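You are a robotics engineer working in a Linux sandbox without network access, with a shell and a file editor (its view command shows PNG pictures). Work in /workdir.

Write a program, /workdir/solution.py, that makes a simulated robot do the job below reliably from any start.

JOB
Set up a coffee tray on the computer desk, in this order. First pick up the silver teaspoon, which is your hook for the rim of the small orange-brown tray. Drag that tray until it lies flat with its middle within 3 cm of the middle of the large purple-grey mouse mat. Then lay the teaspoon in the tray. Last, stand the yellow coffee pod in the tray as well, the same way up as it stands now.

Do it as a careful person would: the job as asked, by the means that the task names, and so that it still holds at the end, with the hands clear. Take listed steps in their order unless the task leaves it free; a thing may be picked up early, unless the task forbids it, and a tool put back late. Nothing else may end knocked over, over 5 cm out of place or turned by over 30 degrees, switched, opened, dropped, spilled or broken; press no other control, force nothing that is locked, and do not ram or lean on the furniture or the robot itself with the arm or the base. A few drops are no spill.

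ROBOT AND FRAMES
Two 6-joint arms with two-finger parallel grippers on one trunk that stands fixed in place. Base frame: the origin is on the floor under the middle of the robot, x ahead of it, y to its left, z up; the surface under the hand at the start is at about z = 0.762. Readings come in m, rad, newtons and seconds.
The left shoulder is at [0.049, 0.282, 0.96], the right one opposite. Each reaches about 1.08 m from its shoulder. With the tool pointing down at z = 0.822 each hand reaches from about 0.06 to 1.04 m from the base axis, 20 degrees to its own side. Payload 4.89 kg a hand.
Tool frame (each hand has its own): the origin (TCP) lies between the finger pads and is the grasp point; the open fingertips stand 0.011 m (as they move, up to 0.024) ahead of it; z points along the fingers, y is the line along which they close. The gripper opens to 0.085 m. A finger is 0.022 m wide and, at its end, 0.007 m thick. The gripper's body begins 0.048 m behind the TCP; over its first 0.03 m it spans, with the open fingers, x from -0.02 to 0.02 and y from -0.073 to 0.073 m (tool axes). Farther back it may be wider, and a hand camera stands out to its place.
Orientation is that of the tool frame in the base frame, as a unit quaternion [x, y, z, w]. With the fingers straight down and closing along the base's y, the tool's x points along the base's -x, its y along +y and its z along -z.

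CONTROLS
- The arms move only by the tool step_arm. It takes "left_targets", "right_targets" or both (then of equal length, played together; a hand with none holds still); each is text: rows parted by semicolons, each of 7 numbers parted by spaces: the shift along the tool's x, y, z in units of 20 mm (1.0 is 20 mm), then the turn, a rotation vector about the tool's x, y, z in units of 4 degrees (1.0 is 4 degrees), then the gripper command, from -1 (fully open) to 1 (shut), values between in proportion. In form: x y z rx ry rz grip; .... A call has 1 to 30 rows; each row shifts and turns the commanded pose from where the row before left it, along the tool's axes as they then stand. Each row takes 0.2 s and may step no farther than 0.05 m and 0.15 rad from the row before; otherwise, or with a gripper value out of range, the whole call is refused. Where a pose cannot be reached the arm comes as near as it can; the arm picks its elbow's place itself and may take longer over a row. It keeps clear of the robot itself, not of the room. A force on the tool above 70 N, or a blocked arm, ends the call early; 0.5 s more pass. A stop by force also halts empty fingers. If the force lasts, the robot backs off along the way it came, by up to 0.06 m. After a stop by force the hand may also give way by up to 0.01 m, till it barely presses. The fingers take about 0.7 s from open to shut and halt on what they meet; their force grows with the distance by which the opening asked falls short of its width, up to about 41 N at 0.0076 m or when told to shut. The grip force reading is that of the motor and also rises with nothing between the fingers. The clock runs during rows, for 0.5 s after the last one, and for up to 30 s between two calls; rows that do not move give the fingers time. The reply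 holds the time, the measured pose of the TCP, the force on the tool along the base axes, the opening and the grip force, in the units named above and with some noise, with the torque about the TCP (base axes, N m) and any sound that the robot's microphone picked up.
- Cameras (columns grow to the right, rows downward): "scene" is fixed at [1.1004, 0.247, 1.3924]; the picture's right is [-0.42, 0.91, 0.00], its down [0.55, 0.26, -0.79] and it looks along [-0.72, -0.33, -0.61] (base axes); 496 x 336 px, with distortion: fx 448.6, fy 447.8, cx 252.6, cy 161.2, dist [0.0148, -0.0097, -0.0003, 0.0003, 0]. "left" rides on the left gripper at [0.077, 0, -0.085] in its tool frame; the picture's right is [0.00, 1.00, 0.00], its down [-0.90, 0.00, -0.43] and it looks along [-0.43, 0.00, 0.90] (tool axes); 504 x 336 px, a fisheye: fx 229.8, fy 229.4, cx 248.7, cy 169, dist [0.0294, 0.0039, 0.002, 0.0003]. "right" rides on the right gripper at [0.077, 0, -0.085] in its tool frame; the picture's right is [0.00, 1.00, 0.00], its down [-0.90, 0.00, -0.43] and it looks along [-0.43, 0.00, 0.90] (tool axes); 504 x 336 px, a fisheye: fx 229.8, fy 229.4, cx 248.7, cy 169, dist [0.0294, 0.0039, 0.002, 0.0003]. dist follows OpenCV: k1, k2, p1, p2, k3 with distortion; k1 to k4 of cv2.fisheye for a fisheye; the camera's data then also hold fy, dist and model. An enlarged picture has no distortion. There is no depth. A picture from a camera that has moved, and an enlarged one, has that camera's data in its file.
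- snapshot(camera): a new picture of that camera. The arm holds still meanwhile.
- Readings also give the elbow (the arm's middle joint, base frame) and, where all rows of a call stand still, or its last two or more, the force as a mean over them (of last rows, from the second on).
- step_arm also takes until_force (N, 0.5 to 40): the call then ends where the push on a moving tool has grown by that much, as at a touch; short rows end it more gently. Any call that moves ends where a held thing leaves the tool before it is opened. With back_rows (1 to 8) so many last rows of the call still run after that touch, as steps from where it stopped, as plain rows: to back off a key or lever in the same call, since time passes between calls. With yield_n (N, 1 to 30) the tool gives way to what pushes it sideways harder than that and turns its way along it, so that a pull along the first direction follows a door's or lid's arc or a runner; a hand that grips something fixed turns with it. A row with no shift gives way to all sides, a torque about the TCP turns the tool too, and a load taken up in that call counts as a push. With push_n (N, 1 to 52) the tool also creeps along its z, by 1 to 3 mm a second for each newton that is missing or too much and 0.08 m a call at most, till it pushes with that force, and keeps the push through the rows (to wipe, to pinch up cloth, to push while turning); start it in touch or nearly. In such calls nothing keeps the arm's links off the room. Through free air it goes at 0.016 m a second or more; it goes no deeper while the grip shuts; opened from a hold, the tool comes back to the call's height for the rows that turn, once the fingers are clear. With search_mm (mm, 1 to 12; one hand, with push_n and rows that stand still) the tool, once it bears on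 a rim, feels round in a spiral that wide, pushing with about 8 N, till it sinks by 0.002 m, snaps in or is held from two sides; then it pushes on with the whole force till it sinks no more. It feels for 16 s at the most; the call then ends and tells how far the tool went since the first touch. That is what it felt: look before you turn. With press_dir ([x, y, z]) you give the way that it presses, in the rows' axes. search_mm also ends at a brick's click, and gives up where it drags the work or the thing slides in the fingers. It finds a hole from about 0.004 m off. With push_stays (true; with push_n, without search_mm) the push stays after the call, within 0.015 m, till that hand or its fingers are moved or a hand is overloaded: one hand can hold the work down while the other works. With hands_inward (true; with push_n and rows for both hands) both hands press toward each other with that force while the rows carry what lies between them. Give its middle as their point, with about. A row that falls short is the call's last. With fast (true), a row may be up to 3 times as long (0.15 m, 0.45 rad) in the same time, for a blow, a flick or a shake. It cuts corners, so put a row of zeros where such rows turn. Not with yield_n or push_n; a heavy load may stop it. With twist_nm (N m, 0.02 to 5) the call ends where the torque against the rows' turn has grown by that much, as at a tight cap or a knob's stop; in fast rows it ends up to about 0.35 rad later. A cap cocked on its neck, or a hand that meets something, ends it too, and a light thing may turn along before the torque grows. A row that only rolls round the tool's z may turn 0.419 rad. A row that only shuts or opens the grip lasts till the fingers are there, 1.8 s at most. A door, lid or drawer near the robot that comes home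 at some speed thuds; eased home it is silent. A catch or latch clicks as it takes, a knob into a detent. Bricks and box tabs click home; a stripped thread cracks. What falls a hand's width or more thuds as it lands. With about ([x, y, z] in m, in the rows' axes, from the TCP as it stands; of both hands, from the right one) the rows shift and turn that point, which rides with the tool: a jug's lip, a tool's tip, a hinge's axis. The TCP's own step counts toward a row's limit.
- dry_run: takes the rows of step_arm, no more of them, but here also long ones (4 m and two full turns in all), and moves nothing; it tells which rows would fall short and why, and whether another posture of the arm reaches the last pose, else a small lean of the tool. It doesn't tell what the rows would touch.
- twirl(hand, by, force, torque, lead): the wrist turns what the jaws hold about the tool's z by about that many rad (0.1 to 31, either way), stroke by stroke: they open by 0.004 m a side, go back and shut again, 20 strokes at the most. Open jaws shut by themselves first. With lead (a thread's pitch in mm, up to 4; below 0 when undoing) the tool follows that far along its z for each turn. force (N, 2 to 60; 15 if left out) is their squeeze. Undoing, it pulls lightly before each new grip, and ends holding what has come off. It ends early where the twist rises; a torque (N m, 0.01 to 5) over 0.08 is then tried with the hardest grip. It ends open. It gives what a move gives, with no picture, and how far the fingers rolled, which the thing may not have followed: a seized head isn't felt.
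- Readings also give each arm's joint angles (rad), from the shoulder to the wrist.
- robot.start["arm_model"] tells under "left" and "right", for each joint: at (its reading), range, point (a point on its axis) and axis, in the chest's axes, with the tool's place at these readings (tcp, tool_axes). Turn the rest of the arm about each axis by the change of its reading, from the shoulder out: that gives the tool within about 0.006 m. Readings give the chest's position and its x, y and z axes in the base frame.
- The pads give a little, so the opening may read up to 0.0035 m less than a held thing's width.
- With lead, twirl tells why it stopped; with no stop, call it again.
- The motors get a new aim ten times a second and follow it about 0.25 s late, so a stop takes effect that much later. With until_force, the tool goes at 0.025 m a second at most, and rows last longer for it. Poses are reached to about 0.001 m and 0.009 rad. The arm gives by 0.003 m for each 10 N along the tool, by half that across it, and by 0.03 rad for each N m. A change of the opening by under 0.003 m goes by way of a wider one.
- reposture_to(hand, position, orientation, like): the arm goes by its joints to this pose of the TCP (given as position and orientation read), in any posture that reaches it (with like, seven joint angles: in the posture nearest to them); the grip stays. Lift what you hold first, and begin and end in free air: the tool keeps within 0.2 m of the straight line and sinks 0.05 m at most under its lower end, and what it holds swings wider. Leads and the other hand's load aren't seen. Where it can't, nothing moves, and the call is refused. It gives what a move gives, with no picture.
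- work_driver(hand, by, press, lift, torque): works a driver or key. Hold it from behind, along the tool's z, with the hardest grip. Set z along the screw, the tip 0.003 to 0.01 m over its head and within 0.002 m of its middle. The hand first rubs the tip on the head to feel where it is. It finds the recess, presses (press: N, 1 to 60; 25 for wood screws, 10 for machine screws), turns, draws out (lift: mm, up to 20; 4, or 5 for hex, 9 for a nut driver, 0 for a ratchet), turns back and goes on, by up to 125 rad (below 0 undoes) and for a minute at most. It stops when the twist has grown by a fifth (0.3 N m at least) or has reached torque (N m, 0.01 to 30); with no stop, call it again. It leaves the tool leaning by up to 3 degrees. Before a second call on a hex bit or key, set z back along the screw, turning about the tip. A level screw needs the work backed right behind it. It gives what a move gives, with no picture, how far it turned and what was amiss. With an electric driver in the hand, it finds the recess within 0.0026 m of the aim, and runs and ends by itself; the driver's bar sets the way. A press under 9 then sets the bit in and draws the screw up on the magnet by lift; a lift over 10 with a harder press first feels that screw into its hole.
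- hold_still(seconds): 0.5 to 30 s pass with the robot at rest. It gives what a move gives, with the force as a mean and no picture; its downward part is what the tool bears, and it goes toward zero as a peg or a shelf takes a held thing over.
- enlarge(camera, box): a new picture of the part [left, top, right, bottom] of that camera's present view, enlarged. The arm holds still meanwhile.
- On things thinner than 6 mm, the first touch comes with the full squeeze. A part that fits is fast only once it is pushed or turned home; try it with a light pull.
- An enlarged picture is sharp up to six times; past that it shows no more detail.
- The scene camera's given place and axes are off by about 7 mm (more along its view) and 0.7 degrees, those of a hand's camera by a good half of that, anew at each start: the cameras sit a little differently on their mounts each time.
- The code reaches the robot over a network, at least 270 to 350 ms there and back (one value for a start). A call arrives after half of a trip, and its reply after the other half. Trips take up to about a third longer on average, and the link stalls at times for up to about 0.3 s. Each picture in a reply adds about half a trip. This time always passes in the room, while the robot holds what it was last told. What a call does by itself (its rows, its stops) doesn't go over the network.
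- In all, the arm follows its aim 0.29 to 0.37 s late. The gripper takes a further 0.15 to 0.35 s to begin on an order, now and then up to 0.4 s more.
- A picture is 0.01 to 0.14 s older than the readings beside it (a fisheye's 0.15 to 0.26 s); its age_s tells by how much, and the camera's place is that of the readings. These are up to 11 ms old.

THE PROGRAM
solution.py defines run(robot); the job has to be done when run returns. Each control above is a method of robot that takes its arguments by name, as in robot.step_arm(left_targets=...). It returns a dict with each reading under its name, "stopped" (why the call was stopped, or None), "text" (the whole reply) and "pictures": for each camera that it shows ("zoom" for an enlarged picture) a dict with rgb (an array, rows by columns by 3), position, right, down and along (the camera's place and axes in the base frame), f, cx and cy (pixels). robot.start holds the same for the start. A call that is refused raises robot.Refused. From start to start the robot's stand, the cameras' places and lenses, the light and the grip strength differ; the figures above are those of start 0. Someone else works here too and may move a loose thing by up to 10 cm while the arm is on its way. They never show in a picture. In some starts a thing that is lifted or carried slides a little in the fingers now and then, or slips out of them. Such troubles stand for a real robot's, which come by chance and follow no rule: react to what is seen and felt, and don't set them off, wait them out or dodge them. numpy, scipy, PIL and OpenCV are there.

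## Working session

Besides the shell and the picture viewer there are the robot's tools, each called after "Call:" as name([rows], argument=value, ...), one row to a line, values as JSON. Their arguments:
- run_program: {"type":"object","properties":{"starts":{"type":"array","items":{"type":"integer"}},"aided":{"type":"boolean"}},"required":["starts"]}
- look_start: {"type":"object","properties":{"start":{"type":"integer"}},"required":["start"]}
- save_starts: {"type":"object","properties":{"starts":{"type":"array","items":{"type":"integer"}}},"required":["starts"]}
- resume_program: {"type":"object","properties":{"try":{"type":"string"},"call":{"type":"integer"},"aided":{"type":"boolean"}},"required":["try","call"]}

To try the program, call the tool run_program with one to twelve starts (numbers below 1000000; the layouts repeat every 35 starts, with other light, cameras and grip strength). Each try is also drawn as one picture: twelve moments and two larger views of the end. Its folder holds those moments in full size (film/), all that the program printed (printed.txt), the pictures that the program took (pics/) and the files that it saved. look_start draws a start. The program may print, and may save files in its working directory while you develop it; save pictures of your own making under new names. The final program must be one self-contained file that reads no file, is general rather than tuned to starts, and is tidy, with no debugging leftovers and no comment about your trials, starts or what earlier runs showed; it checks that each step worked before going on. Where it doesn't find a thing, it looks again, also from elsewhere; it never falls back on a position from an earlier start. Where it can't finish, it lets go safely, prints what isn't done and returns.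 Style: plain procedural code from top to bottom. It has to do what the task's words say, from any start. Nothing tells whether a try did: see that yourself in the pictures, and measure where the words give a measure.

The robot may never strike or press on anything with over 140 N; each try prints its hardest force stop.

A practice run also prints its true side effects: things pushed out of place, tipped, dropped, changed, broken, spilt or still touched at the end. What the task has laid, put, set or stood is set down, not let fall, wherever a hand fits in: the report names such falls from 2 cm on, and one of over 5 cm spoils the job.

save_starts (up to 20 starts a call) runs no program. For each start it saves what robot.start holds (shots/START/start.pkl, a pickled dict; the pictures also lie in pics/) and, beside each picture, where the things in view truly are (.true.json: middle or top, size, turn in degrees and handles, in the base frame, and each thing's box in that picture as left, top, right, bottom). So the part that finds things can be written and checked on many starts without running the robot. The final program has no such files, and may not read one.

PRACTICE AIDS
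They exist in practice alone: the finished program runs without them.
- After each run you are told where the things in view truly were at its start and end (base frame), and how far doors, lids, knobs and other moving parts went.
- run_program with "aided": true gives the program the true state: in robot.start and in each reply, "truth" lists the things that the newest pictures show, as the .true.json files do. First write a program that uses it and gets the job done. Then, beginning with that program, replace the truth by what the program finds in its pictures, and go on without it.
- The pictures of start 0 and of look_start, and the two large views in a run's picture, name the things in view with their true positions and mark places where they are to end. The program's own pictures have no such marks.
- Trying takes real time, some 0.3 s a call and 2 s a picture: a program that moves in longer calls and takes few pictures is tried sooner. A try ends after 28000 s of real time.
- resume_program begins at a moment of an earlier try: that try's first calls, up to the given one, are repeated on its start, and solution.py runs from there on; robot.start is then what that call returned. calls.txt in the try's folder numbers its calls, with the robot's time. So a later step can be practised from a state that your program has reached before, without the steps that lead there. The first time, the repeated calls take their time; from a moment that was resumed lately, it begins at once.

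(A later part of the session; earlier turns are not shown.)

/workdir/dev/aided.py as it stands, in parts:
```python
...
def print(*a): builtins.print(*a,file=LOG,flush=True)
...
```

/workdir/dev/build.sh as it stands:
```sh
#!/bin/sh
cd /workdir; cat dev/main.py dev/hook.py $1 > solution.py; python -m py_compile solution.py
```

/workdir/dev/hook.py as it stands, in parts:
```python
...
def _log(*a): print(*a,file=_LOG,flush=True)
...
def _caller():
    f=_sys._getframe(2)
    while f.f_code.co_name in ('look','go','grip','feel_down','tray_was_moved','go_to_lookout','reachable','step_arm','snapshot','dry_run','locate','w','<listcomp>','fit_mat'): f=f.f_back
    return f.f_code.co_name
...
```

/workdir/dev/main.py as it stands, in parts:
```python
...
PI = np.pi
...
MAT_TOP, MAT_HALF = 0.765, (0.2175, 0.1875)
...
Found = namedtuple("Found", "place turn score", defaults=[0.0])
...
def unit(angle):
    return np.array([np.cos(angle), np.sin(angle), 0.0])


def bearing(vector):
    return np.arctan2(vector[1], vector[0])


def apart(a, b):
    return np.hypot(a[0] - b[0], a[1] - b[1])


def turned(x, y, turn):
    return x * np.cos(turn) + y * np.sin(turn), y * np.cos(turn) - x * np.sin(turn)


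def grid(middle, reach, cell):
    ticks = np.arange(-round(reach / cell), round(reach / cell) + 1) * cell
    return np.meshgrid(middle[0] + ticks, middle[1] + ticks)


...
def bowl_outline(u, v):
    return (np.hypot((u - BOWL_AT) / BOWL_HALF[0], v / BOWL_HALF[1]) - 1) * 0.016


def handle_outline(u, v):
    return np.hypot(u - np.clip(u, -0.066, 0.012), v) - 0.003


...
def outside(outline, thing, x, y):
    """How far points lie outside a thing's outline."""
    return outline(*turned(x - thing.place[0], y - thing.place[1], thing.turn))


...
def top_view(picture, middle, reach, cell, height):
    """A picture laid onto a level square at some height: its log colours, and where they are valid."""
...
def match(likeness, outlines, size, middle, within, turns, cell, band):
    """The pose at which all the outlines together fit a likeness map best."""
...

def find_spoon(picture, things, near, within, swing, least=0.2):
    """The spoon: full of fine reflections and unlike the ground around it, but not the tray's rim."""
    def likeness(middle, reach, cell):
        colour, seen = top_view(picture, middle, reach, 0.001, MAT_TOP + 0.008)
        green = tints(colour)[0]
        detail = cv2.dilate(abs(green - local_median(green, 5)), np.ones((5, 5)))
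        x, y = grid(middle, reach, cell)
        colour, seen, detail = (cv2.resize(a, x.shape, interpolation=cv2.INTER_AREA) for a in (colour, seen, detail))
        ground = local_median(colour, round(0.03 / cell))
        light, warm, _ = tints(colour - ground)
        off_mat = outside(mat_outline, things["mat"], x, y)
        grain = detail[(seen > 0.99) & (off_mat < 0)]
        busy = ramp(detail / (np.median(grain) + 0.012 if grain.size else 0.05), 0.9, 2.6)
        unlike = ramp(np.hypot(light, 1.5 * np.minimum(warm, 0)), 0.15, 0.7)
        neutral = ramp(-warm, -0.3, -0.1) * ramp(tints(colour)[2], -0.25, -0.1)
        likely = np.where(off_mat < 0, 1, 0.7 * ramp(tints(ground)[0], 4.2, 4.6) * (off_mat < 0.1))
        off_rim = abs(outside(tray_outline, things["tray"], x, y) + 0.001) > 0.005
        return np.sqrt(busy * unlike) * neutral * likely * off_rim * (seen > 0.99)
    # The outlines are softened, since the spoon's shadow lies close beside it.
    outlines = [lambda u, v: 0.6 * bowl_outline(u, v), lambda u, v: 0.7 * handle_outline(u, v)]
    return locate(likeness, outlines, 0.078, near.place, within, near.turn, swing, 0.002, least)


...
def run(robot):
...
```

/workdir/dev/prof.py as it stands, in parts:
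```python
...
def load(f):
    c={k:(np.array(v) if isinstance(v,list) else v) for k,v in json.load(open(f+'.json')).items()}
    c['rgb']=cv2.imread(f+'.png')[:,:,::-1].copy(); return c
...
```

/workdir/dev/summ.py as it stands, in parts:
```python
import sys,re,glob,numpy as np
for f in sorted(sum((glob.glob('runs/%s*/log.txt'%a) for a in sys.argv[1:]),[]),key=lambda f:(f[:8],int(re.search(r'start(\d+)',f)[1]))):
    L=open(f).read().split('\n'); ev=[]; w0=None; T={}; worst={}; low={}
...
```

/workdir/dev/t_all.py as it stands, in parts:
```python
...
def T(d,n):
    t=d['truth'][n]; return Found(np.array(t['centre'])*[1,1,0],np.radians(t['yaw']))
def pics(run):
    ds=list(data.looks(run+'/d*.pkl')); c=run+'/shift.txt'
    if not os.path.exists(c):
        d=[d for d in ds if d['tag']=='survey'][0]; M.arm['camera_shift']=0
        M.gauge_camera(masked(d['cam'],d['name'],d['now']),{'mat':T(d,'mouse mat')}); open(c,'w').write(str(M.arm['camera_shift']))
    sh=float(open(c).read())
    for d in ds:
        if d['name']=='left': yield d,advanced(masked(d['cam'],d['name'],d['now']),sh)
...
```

View /workdir/dev/s.png

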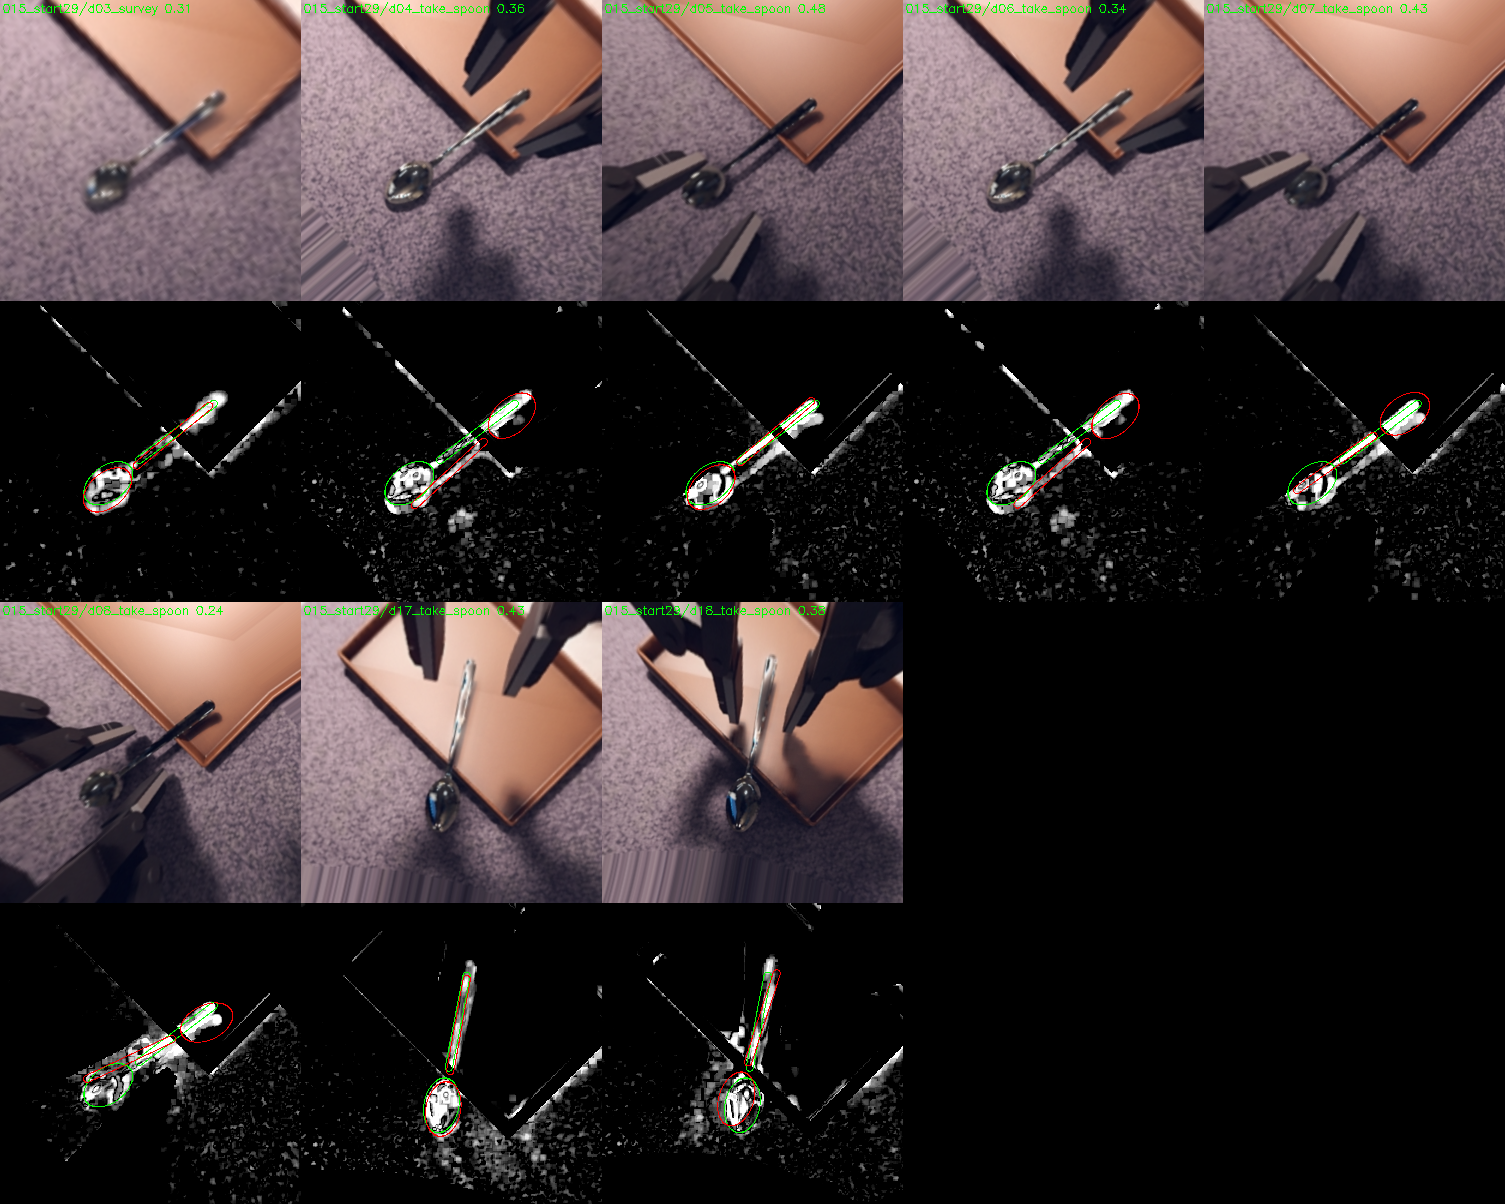

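```bash
cd /workdir && nproc && cat > dev/mk_dir.py <<'E'
"""cache spoon likeness maps about the true spoon"""
import sys,pickle,cv2,numpy as np,glob,os
sys.path.insert(0,'dev')
import main as M
from main import *
from t_all import pics,T
from multiprocessing import Pool
G={}
_l=M.locate
def ll(likeness,outl,*a):
    if len(outl)==2: G['l']=likeness; return None
    return _l(likeness,outl,*a)
M.locate=ll
def one(run):
    R=[]
    for d,pic in pics(run):
        n=int(os.path.basename(d['file'])[1:].split('_')[0])
        if '013' in run and n>12 or '012_start15' in run and n>40 and n%3: continue
        if d['tag'] not in('survey','take_spoon') or 'teaspoon' not in d['seen']: continue
        if d['tag']=='take_spoon' and d['now']['left_position'][2]<0.83: continue
        t=T(d,'teaspoon'); th={'mat':T(d,'mouse mat'),'tray':T(d,'pod tray')}
        M.find_spoon(pic,th,t,0.03,PI)
        R.append(dict(file=d['file'][5:-4],t=t,L=np.float32(G['l'](t.place,0.118,0.002))))
    return R
if __name__=='__main__':
    with Pool() as p: R=sum(p.map(one,sorted(glob.glob('runs/01[0-35-9]*'))),[])
    pickle.dump(R,open('dev/dirs.pkl','wb')); print(len(R))
E
time python dev/mk_dir.py; cat > dev/t_dir.py <<'E'
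import sys,pickle,cv2,numpy as np
sys.path.insert(0,'dev')
from main import *
from multiprocessing import Pool
cv2.setNumThreads(1)
R=pickle.load(open('dev/dirs.pkl','rb'))
B=lambda k:(lambda u,v:k*bowl_outline(u,v)); H=lambda k:(lambda u,v:k*handle_outline(u,v))
V={'now':[B(.6),H(.7)],'B.6x2':[B(.6),B(.6),H(.7)],'B.8':[B(.8),H(.7)],'B.8x2':[B(.8),B(.8),H(.7)],'B.6+1':[B(.6),B(1),H(.7)],'B1':[B(1),H(.7)],'B.45x2':[B(.45),B(.45),H(.7)]}
def one(k):
    out=[]
    for r in R:
        t=r['t']; L=lambda *a:r['L']; sw=np.arange(-0.28,0.29,0.041)
        a=match(L,V[k],0.078,t.place,0.024,t.turn+sw,0.002,0.0024); b=match(L,V[k],0.078,t.place,0.04,t.turn+PI+sw,0.002,0.0024)
        out.append((a.score,b.score,apart(a.place,t.place),abs(turned(*(a.place-t.place)[:2],t.turn)[1])))
    return np.array(out)
with Pool() as p: O=p.map(one,list(V))
for k,o in zip(V,O):
    ra=o[:,1]/np.maximum(o[:,0],1e-3); i=np.argsort(-ra)[:5]
    print('%-7s'%k,'true',np.round(np.percentile(o[:,0],[0,1,5,50]),2),'across p95 %.1f'%(1000*np.percentile(o[:,3],95)),'ratio',np.round(np.percentile(ra,[50,90]),2),[(R[j]['file'][1:15],round(float(ra[j]),2)) for j in i])
E
time python dev/t_dir.py
```

```text
2
216
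now     true [0.06 0.23 0.41 0.63] across p95 6.8 ratio [0.51 0.63] [('15_start29/d04', 1.08), ('15_start29/d06', 1.03), ('15_start29/d07', 1.03), ('15_start29/d03', 0.93), ('15_start29/d05', 0.93)]
B.6x2   true [0.08 0.22 0.4  0.63] across p95 7.1 ratio [0.47 0.59] [('15_start29/d04', 0.99), ('15_start29/d06', 0.97), ('15_start29/d07', 0.95), ('15_start29/d03', 0.88), ('10_start5/d31_', 0.88)]
B.8     true [0.06 0.22 0.39 0.6 ] across p95 7.1 ratio [0.51 0.62] [('15_start29/d04', 1.07), ('15_start29/d06', 1.03), ('15_start29/d07', 0.99), ('12_start15/d66', 0.97), ('10_start5/d07_', 0.93)]
B.8x2   true [0.08 0.21 0.39 0.6 ] across p95 7.1 ratio [0.47 0.58] [('15_start29/d06', 0.93), ('15_start29/d04', 0.92), ('15_start29/d07', 0.88), ('10_start5/d31_', 0.86), ('15_start29/d03', 0.83)]
B.6+1   true [0.08 0.21 0.39 0.59] across p95 7.1 ratio [0.47 0.58] [('15_start29/d04', 0.93), ('15_start29/d06', 0.92), ('15_start29/d07', 0.9), ('10_start5/d31_', 0.86), ('15_start29/d03', 0.84)]
B1      true [0.05 0.22 0.36 0.57] across p95 7.1 ratio [0.51 0.63] [('12_start15/d66', 1.06), ('12_start15/d72', 1.05), ('15_start29/d06', 1.02), ('15_start29/d04', 1.02), ('15_start29/d07', 0.98)]
B.45x2  true [0.09 0.22 0.43 0.65] across p95 6.3 ratio [0.49 0.61] [('15_start29/d07', 1.05), ('15_start29/d04', 1.01), ('15_start29/d06', 0.97), ('15_start29/d03', 0.94), ('15_start29/d05', 0.91)]
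real	0m22.256s
user	0m35.145s
sys	0m2.290s

real	1m14.001s
user	2m7.544s
sys	0m4.797s
```

```bash
cd /workdir && cat > dev/t_fp.py <<'E'
import sys,pickle,cv2,numpy as np,glob,os
sys.path.insert(0,'dev')
import main as M
from main import *
from t_all import pics,T
from multiprocessing import Pool
G={}
_l=M.locate
def ll(likeness,outl,*a):
    if len(outl)>=2: G['l']=likeness; return None
    return _l(likeness,outl,*a)
M.locate=ll
B=lambda k:(lambda u,v:k*bowl_outline(u,v)); H=lambda k:(lambda u,v:k*handle_outline(u,v))
V={'now':[B(.6),H(.7)],'new':[B(.6),B(1),H(.7)]}
def one(run):
    R=[]; first=None; ns=0
    for d,pic in pics(run):
        if d['tag'] not in('survey','take_spoon'): continue
        t=T(d,'teaspoon'); th={'mat':T(d,'mouse mat'),'tray':T(d,'pod tray')}
        M.find_spoon(pic,th,t,0.03,PI); L=G['l']
        if d['tag']=='survey':
            ns+=1; last=t
            if ns>1: continue
            def L2(middle,reach,cell):
                x,y=grid(middle,reach,cell); return L(middle,reach,cell)*(np.minimum(outside(bowl_outline,t,x,y),outside(handle_outline,t,x,y))>0.018)
            R.append(('absent',d['file'][5:-4],[_l(L2,o,0.078,th['mat'].place,0.28,0,PI,0.002,0).score for o in V.values()]))
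            R.append(('survey',d['file'][5:-4],[_l(L,o,0.078,t.place,0.02,t.turn,0.2,0.002,0).score for o in V.values()]))
        elif d['now']['left_position'][2]<0.83:
            moved=apart(last.place,t.place)>0.025 and apart(d['now']['left_position'],t.place)>0.03
            at=last if moved else t
            R.append(('moved' if moved else 'low',d['file'][5:-4],[_l(L,o,0.078,at.place,0.006,at.turn,0.1,0.002,0).score for o in V.values()]))
    return R
if __name__=='__main__':
    with Pool() as p: R=sum(p.map(one,[r for r in sorted(glob.glob('runs/01[0-25-9]*')) if '012_start15' not in r]),[])
    for k in('absent','survey','moved','low'):
        Q=[r for r in R if r[0]==k]; A=np.array([r[2] for r in Q]); print(k,len(Q))
        for j,n in enumerate(V):
            i=np.argsort(A[:,j]*(-1 if k in('absent','moved') else 1))[:4]; print('  ',n,'med %.2f'%np.median(A[:,j]),[(Q[m][1][1:15],round(float(A[m,j]),2)) for m in i])
E
time python dev/t_fp.py
```

```text
absent 32
   now med 0.29 [('15_start22/d00', 0.38), ('11_start4/d00_', 0.38), ('11_start3/d00_', 0.37), ('15_start26/d00', 0.37)]
   new med 0.22 [('11_start3/d00_', 0.31), ('15_start22/d00', 0.3), ('15_start26/d00', 0.29), ('11_start4/d00_', 0.29)]
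survey 32
   now med 0.46 [('15_start29/d00', 0.38), ('11_start12/d00', 0.41), ('12_start18/d00', 0.41), ('12_start11/d00', 0.42)]
   new med 0.39 [('12_start18/d00', 0.33), ('15_start29/d00', 0.33), ('11_start12/d00', 0.34), ('12_start9/d00_', 0.36)]
moved 10
   now med 0.01 [('12_start20/d02', 0.09), ('12_start13/d02', 0.04), ('12_start9/d02_', 0.01), ('15_start25/d02', 0.01)]
   new med 0.01 [('12_start20/d02', 0.1), ('12_start13/d02', 0.02), ('12_start9/d02_', 0.01), ('10_start0/d02_', 0.01)]
low 44
   now med 0.54 [('15_start29/d08', 0.28), ('15_start29/d18', 0.36), ('12_start13/d05', 0.37), ('15_start21/d05', 0.37)]
   new med 0.52 [('15_start29/d08', 0.26), ('15_start29/d18', 0.32), ('10_start5/d25_', 0.38), ('10_start5/d22_', 0.38)]
real	1m1.378s
user	1m59.770s
sys	0m0.978s
```

```bash
cd /workdir && python - <<'E'
s=open('dev/main.py').read()
s=s.replace('''    # The outlines are softened, since the spoon's shadow lies close beside it.
    outlines = [lambda u, v: 0.6 * bowl_outline(u, v), lambda u, v: 0.7 * handle_outline(u, v)]
''','''    # Softened outlines allow for the shadow close beside the spoon; the sharp one tells which end is the bowl.
    outlines = [lambda u, v: 0.6 * bowl_outline(u, v), lambda u, v: 0.7 * handle_outline(u, v), bowl_outline]
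''')
open('dev/main.py','w').write(s)
E
cat > dev/t_fp2.py <<'E'
import sys,pickle,cv2,numpy as np,glob,os
sys.path.insert(0,'dev')
import main as M
from main import *
from t_all import pics,T
from multiprocessing import Pool
G={}
_l=M.locate
def ll(likeness,outl,*a):
    if len(outl)>=2: G['l']=likeness; G['o']=outl; return None
    return _l(likeness,outl,*a)
M.locate=ll
def one(run):
    for d,pic in pics(run):
        t=T(d,'teaspoon'); th={'mat':T(d,'mouse mat'),'tray':T(d,'pod tray')}
        M.find_spoon(pic,th,t,0.03,PI); L=G['l']
        def L2(middle,reach,cell):
            x,y=grid(middle,reach,cell); return L(middle,reach,cell)*(np.minimum(outside(bowl_outline,t,x,y),outside(handle_outline,t,x,y))>0.018)
        f=_l(L2,G['o'],0.078,th['mat'].place,0.28,0,PI,0.002,0); g=_l(L,G['o'],0.078,t.place,0.02,t.turn,0.2,0.002,0)
        c=th['mat'].place; col,seen=top_view(pic,c,0.358,0.002,MAT_TOP+0.008); im=np.uint8(np.clip(np.exp(col)-8,0,255))[:,:,::-1].copy()
        im2=cv2.cvtColor(np.uint8(np.clip(L(c,0.358,0.002),0,1)*255),cv2.COLOR_GRAY2BGR); x,y=grid(c,0.358,0.002)
        for i in (im,im2): i[abs(np.minimum(outside(bowl_outline,f,x,y),outside(handle_outline,f,x,y))-0.003)<0.001]=(0,0,255)
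        cv2.putText(im,run[5:]+' true %.2f false %.2f'%(g.score,f.score),(2,12),0,0.45,(0,255,0),1)
        return f.score/g.score,g.score,f.score,run,np.vstack([im,im2])
if __name__=='__main__':
    with Pool() as p: R=p.map(one,[r for r in sorted(glob.glob('runs/01[0-25-9]*')) if os.path.exists(r+'/log.txt')])
    R.sort(key=lambda r:-r[0]); print([(r[3][6:],round(r[1],2),round(r[2],2)) for r in R[:12]],'med ratio %.2f'%np.median([r[0] for r in R]),'true',np.round(np.percentile([r[1] for r in R],[0,50]),2),'false',np.round(np.percentile([r[2] for r in R],[50,100]),2))
    cv2.imwrite('dev/s.png',np.hstack([r[4] for r in R[:4]]))
E
python dev/t_fp2.py
```

```text
[('12_start18', 0.33, 0.26), ('15_start26', 0.39, 0.29), ('15_start22', 0.41, 0.3), ('11_start4', 0.41, 0.29), ('15_start25', 0.38, 0.27), ('11_start3', 0.46, 0.31), ('12_start19', 0.41, 0.27), ('12_start16', 0.39, 0.25), ('15_start30', 0.41, 0.27), ('12_start20', 0.4, 0.25), ('12_start11', 0.37, 0.23), ('15_start23', 0.45, 0.28)] med ratio 0.55 true [0.33 0.4 ] false [0.22 0.31]
```

View /workdir/dev/s.png

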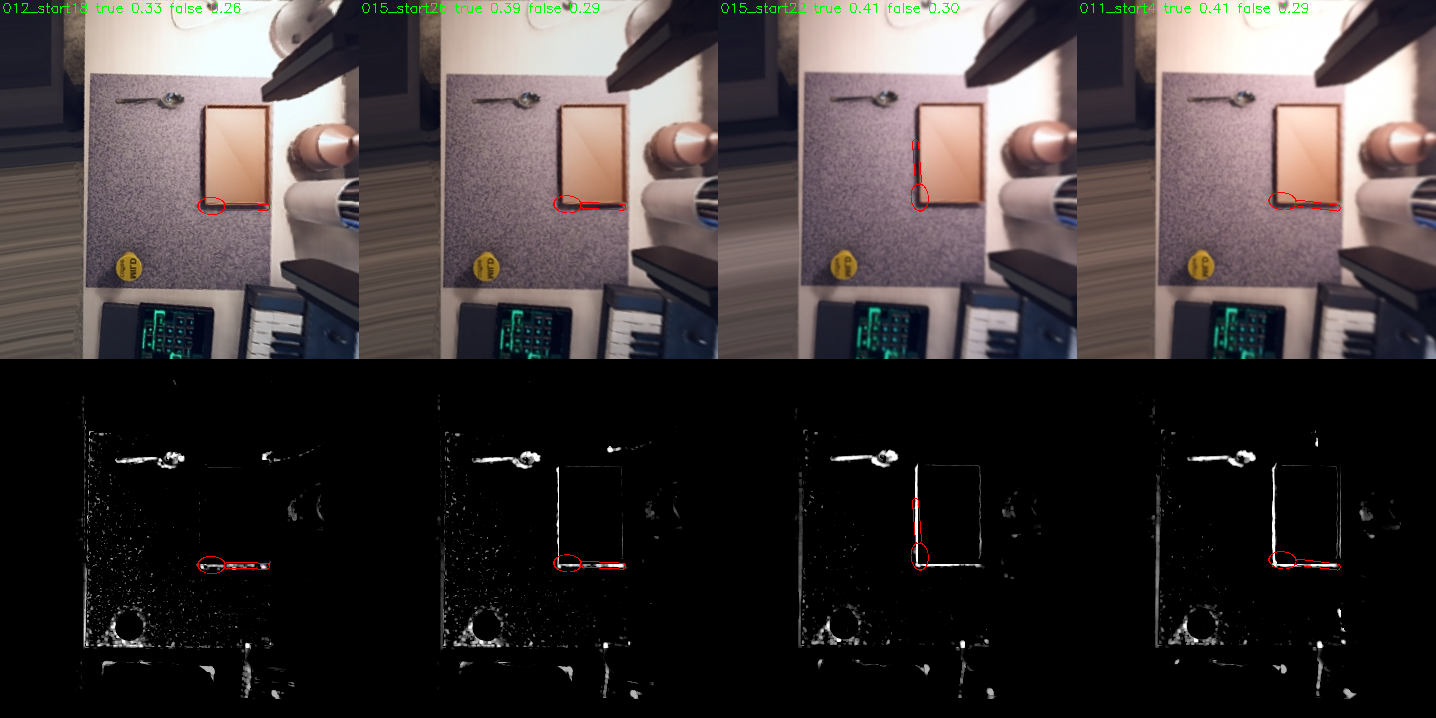

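```bash
cd /workdir && sed -i "s/        M.find_spoon(pic,th,t,0.03,PI); L=G\['l'\]/        th['tray']=M.find_tray(pic,th['tray'],0.02,0.1); M.find_spoon(pic,th,t,0.03,PI); L=G['l']/" dev/t_fp2.py && python dev/t_fp2.py && python - <<'E'
s=open('dev/main.py').read()
s=s.replace('''        off_rim = abs(outside(tray_outline, things["tray"], x, y) + 0.001) > 0.005
''','''        off_rim = np.interp(outside(tray_outline, things["tray"], x, y), [-0.007, -0.005, 0.005, 0.016], [1, 0, 0, 1])
''')
s=s.replace('''unlike the ground around it, but not the tray's rim."""''','''unlike the ground around it, but not the tray's rim or its shadow."""''')
open('dev/main.py','w').write(s)
E
python dev/t_fp2.py; python dev/mk_dir.py; sed -i "s/^V={.*/V={'now':[B(.6),H(.7)],'B.6+1':[B(.6),B(1),H(.7)]}/" dev/t_dir.py; python dev/t_dir.py
```

```text
[('11_start7', 0.38, 0.2), ('15_start36', 0.37, 0.18), ('12_start9', 0.36, 0.17), ('12_start20', 0.4, 0.19), ('12_start17', 0.39, 0.18), ('15_start27', 0.4, 0.19), ('12_start16', 0.39, 0.18), ('11_start10', 0.44, 0.19), ('11_start4', 0.41, 0.18), ('12_start15', 0.41, 0.17), ('11_start12', 0.34, 0.14), ('11_start3', 0.46, 0.18)] med ratio 0.36 true [0.33 0.4 ] false [0.13 0.2 ]
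[('11_start7', 0.38, 0.2), ('15_start36', 0.37, 0.18), ('12_start20', 0.4, 0.19), ('12_start16', 0.39, 0.18), ('11_start10', 0.44, 0.19), ('11_start4', 0.41, 0.18), ('12_start15', 0.41, 0.17), ('11_start12', 0.34, 0.14), ('11_start6', 0.39, 0.15), ('12_start18', 0.33, 0.12), ('15_start39', 0.4, 0.13), ('15_start29', 0.33, 0.11)] med ratio 0.31 true [0.33 0.4 ] false [0.12 0.2 ]
now     true [0.06 0.23 0.41 0.63] across p95 6.8 ratio [0.51 0.63] [('15_start29/d04', 1.08), ('15_start29/d06', 1.03), ('15_start29/d07', 1.03), ('15_start29/d03', 0.93), ('15_start29/d05', 0.93)]
B.6+1   true [0.08 0.21 0.39 0.59] across p95 7.1 ratio [0.47 0.58] [('15_start29/d04', 0.93), ('15_start29/d06', 0.92), ('15_start29/d07', 0.9), ('10_start5/d31_', 0.86), ('15_start29/d03', 0.84)]multiprocessing.pool.RemoteTraceback: 
"""
Traceback (most recent call last):
  File "/workdir/dev/mk_dir.py", line 23, in one
    R.append(dict(file=d['file'][5:-4],t=t,L=np.float32(G['l'](t.place,0.118,0.002))))
                                                        ~^^^^^
KeyError: 'l'
"""

The above exception was the direct cause of the following exception:

Traceback (most recent call last):
  File "/workdir/dev/mk_dir.py", line 26, in <module>
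    with Pool() as p: R=sum(p.map(one,sorted(glob.glob('runs/01[0-35-9]*'))),[])
                            ~~~~~^^^^^^^^^^^^^^^^^^^^^^^^^^^^^^^^^^^^^^^^^^^
KeyError: 'l'
```

View /workdir/dev/s.png

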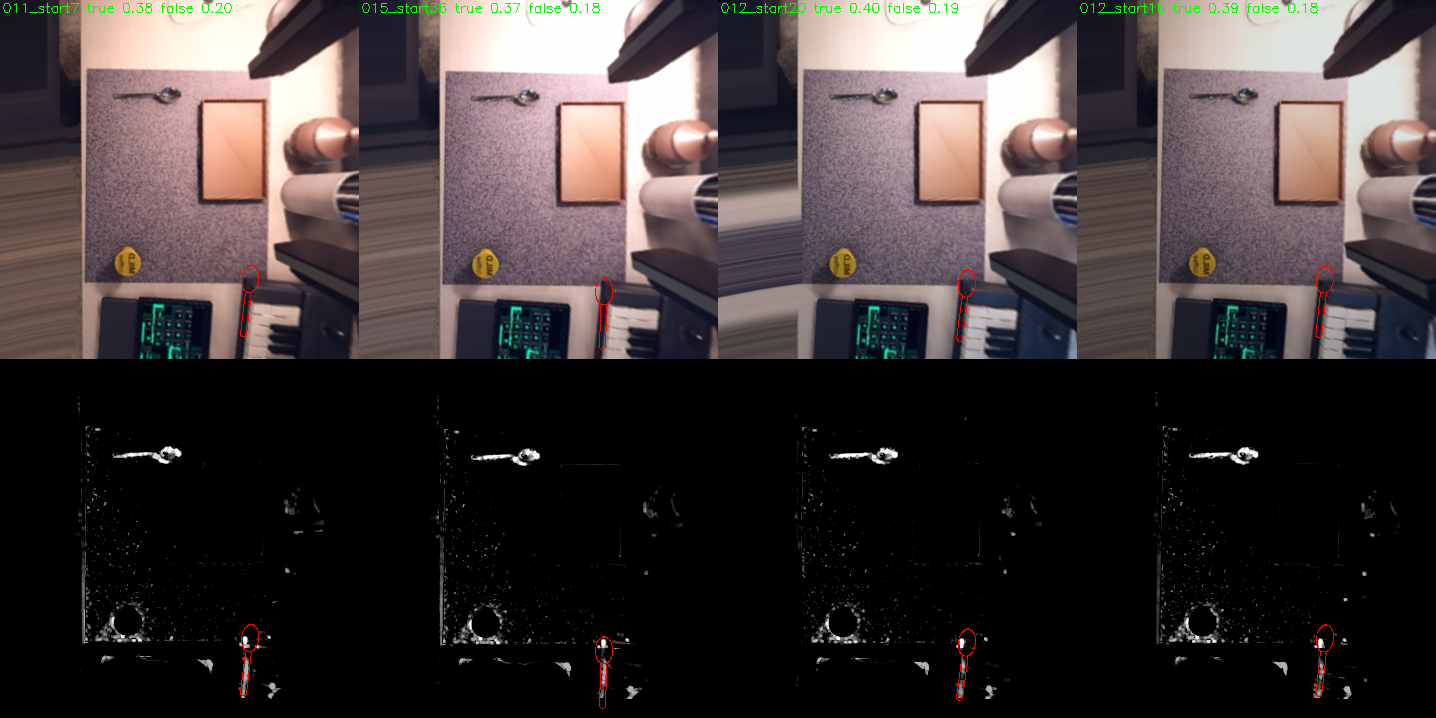

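```bash
cd /workdir && sed -i 's/len(outl)==2/len(outl)>=2/' dev/mk_dir.py && python dev/mk_dir.py && python dev/t_dir.py; python - <<'E'
import sys,pickle,numpy as np
sys.path.insert(0,'dev')
from main import *
R=pickle.load(open('dev/dirs.pkl','rb'))
O=[lambda u, v: 0.6 * bowl_outline(u, v), lambda u, v: 0.7 * handle_outline(u, v), bowl_outline]
S=sorted((round(float(match(lambda *a:r['L'],O,0.078,r['t'].place,0.024,r['t'].turn+np.arange(-0.28,0.29,0.041),0.002,0.0024).score),2),r['file']) for r in R)
print(S[:14])
E
```

```text
216
now     true [0.04 0.16 0.4  0.63] across p95 6.3 ratio [0.51 0.64] [('15_start29/d07', 1.13), ('15_start29/d04', 1.08), ('15_start29/d05', 1.03), ('15_start29/d06', 1.0), ('15_start29/d03', 0.99)]
B.6+1   true [0.06 0.15 0.39 0.59] across p95 7.1 ratio [0.47 0.58] [('15_start29/d07', 0.96), ('15_start29/d04', 0.91), ('15_start29/d06', 0.9), ('15_start29/d05', 0.87), ('15_start29/d03', 0.87)]
[(0.06, '012_start15/d72_take_spoon'), (0.11, '012_start15/d63_take_spoon'), (0.13, '012_start15/d66_take_spoon'), (0.25, '012_start15/d69_survey'), (0.28, '012_start15/d75_take_spoon'), (0.3, '012_start15/d60_survey'), (0.35, '015_start25/d03_take_spoon'), (0.37, '015_start29/d03_survey'), (0.38, '011_start15/d00_survey'), (0.38, '012_start18/d00_survey'), (0.39, '011_start12/d00_survey'), (0.39, '015_start21/d03_take_spoon'), (0.39, '015_start29/d00_survey'), (0.39, '015_start29/d06_take_spoon')]
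```

```bash
cd /workdir && python dev/t_lk.py s 012_start15/d60_ 012_start15/d63_ 012_start15/d66_ 012_start15/d72_ 015_start25/d03_; grep -h -A0 "TRUE spoon" runs/01[0-5]*/log.txt /dev/null | head -0; python - <<'E'
import glob,re,numpy as np
for f in sorted(glob.glob('/workdir/runs/01*/log.txt')):
    L=open(f).read().split('\n'); S=[]; mat=None
    for l in L:
        m=re.match(r'\s+TRUE (\w+) \[(.*?)\] (\S+) (\S+)',l)
        if m and m[1]=='mat': mat=(np.array(eval(m[2])),np.radians(float(m[3])))
        if m and m[1]=='spoon': S.append((np.array(eval(m[2])),float(m[3])))
        if l.startswith('take_spoon') and re.search(r' w0\.00',l): break
    if len(S)>1 and np.linalg.norm(S[1][0]-S[0][0])>0.01:
        c,s=np.cos(mat[1]),np.sin(mat[1]); P=lambda p:np.round([(p-mat[0])[0]*c+(p-mat[0])[1]*s,(p-mat[0])[1]*c-(p-mat[0])[0]*s],3)
        print(f[14:-8],P(S[0][0]),'->',P(S[1][0]),'turn',S[1][1]-S[0][1])
E
```

```text
010_start0 [ 0.163 -0.068] -> [ 0.115 -0.073] turn 21.0
011_start10 [ 0.163 -0.068] -> [ 0.096 -0.06 ] turn 19.0
011_start7 [ 0.163 -0.068] -> [ 0.095 -0.062] turn 27.0
012_start13 [ 0.164 -0.067] -> [ 0.105 -0.084] turn 26.0
012_start20 [ 0.163 -0.068] -> [ 0.193 -0.004] turn -2.0
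012_start9 [ 0.163 -0.068] -> [ 0.089 -0.064] turn 25.0
013_start14 [ 0.163 -0.068] -> [ 0.09  -0.104] turn 34.0
015_start21 [ 0.164 -0.067] -> [ 0.104 -0.08 ] turn 25.0
015_start22 [ 0.163 -0.068] -> [ 0.099 -0.072] turn 26.0
015_start25 [ 0.164 -0.067] -> [ 0.092 -0.079] turn 38.0
015_start39 [ 0.163 -0.068] -> [ 0.08  -0.062] turn 23.0
```

View /workdir/dev/s.png

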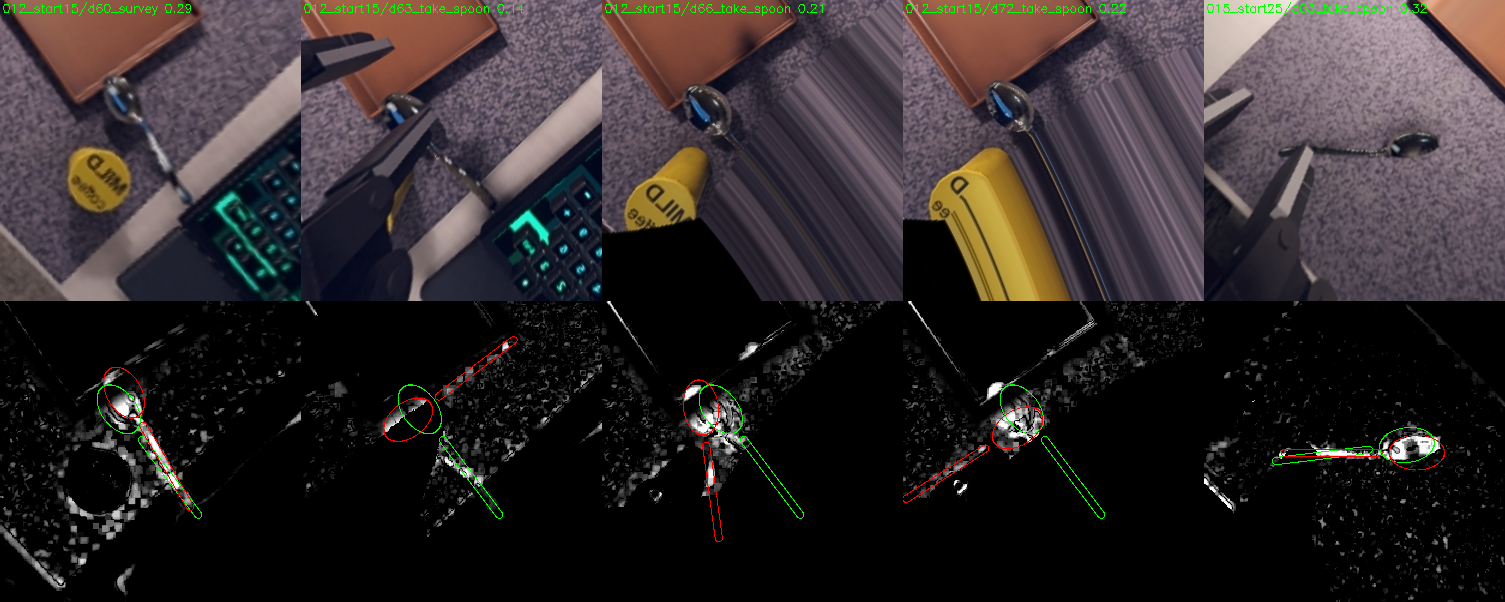

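```bash
cd /workdir && sed -i 's/swing, least=0.2):/swing, least=0.22):/' dev/main.py && cat > dev/x_offset.py <<'E'


# experiment: falsify the beliefs once each, as if the things had been moved
_X={'rng':np.random.default_rng()}
def _shift(things,keys,toward,turn):
    d=_X['rng'].uniform(0.06,0.09)*unit(toward+_X['rng'].uniform(-0.9,0.9)); t=turn*_X['rng'].choice([-1,1])
    for k in keys: things[k]=Found(things[k].place+d,things[k].turn+t)
    _log('   FAKE',keys,np.round(d,3),t)
_dt,_tp,_sp=drag_tray,take_pod,stand_pod
def drag_tray(robot,things):
    if not _X.get('t'): _X['t']=1; _shift(things,['tray'],bearing(things['mat'].place-things['tray'].place)-0.5,0.45)
    return _dt(robot,things)
def take_pod(robot,things):
    if not _X.get('p'): _X['p']=1; _shift(things,['pod'],bearing(things['mat'].place-things['pod'].place),0)
    return _tp(robot,things)
def stand_pod(robot,things):
    if not _X.get('s'): _X['s']=1; _shift(things,['tray','spoon'],_X['rng'].uniform(-3,3),0.3)
    return _sp(robot,things)
E
sed -i "s/'locate','w',/'locate','w','_shift',/" dev/hook.py; sh dev/build.sh dev/x_offset.py
```

```text
(no output)
```

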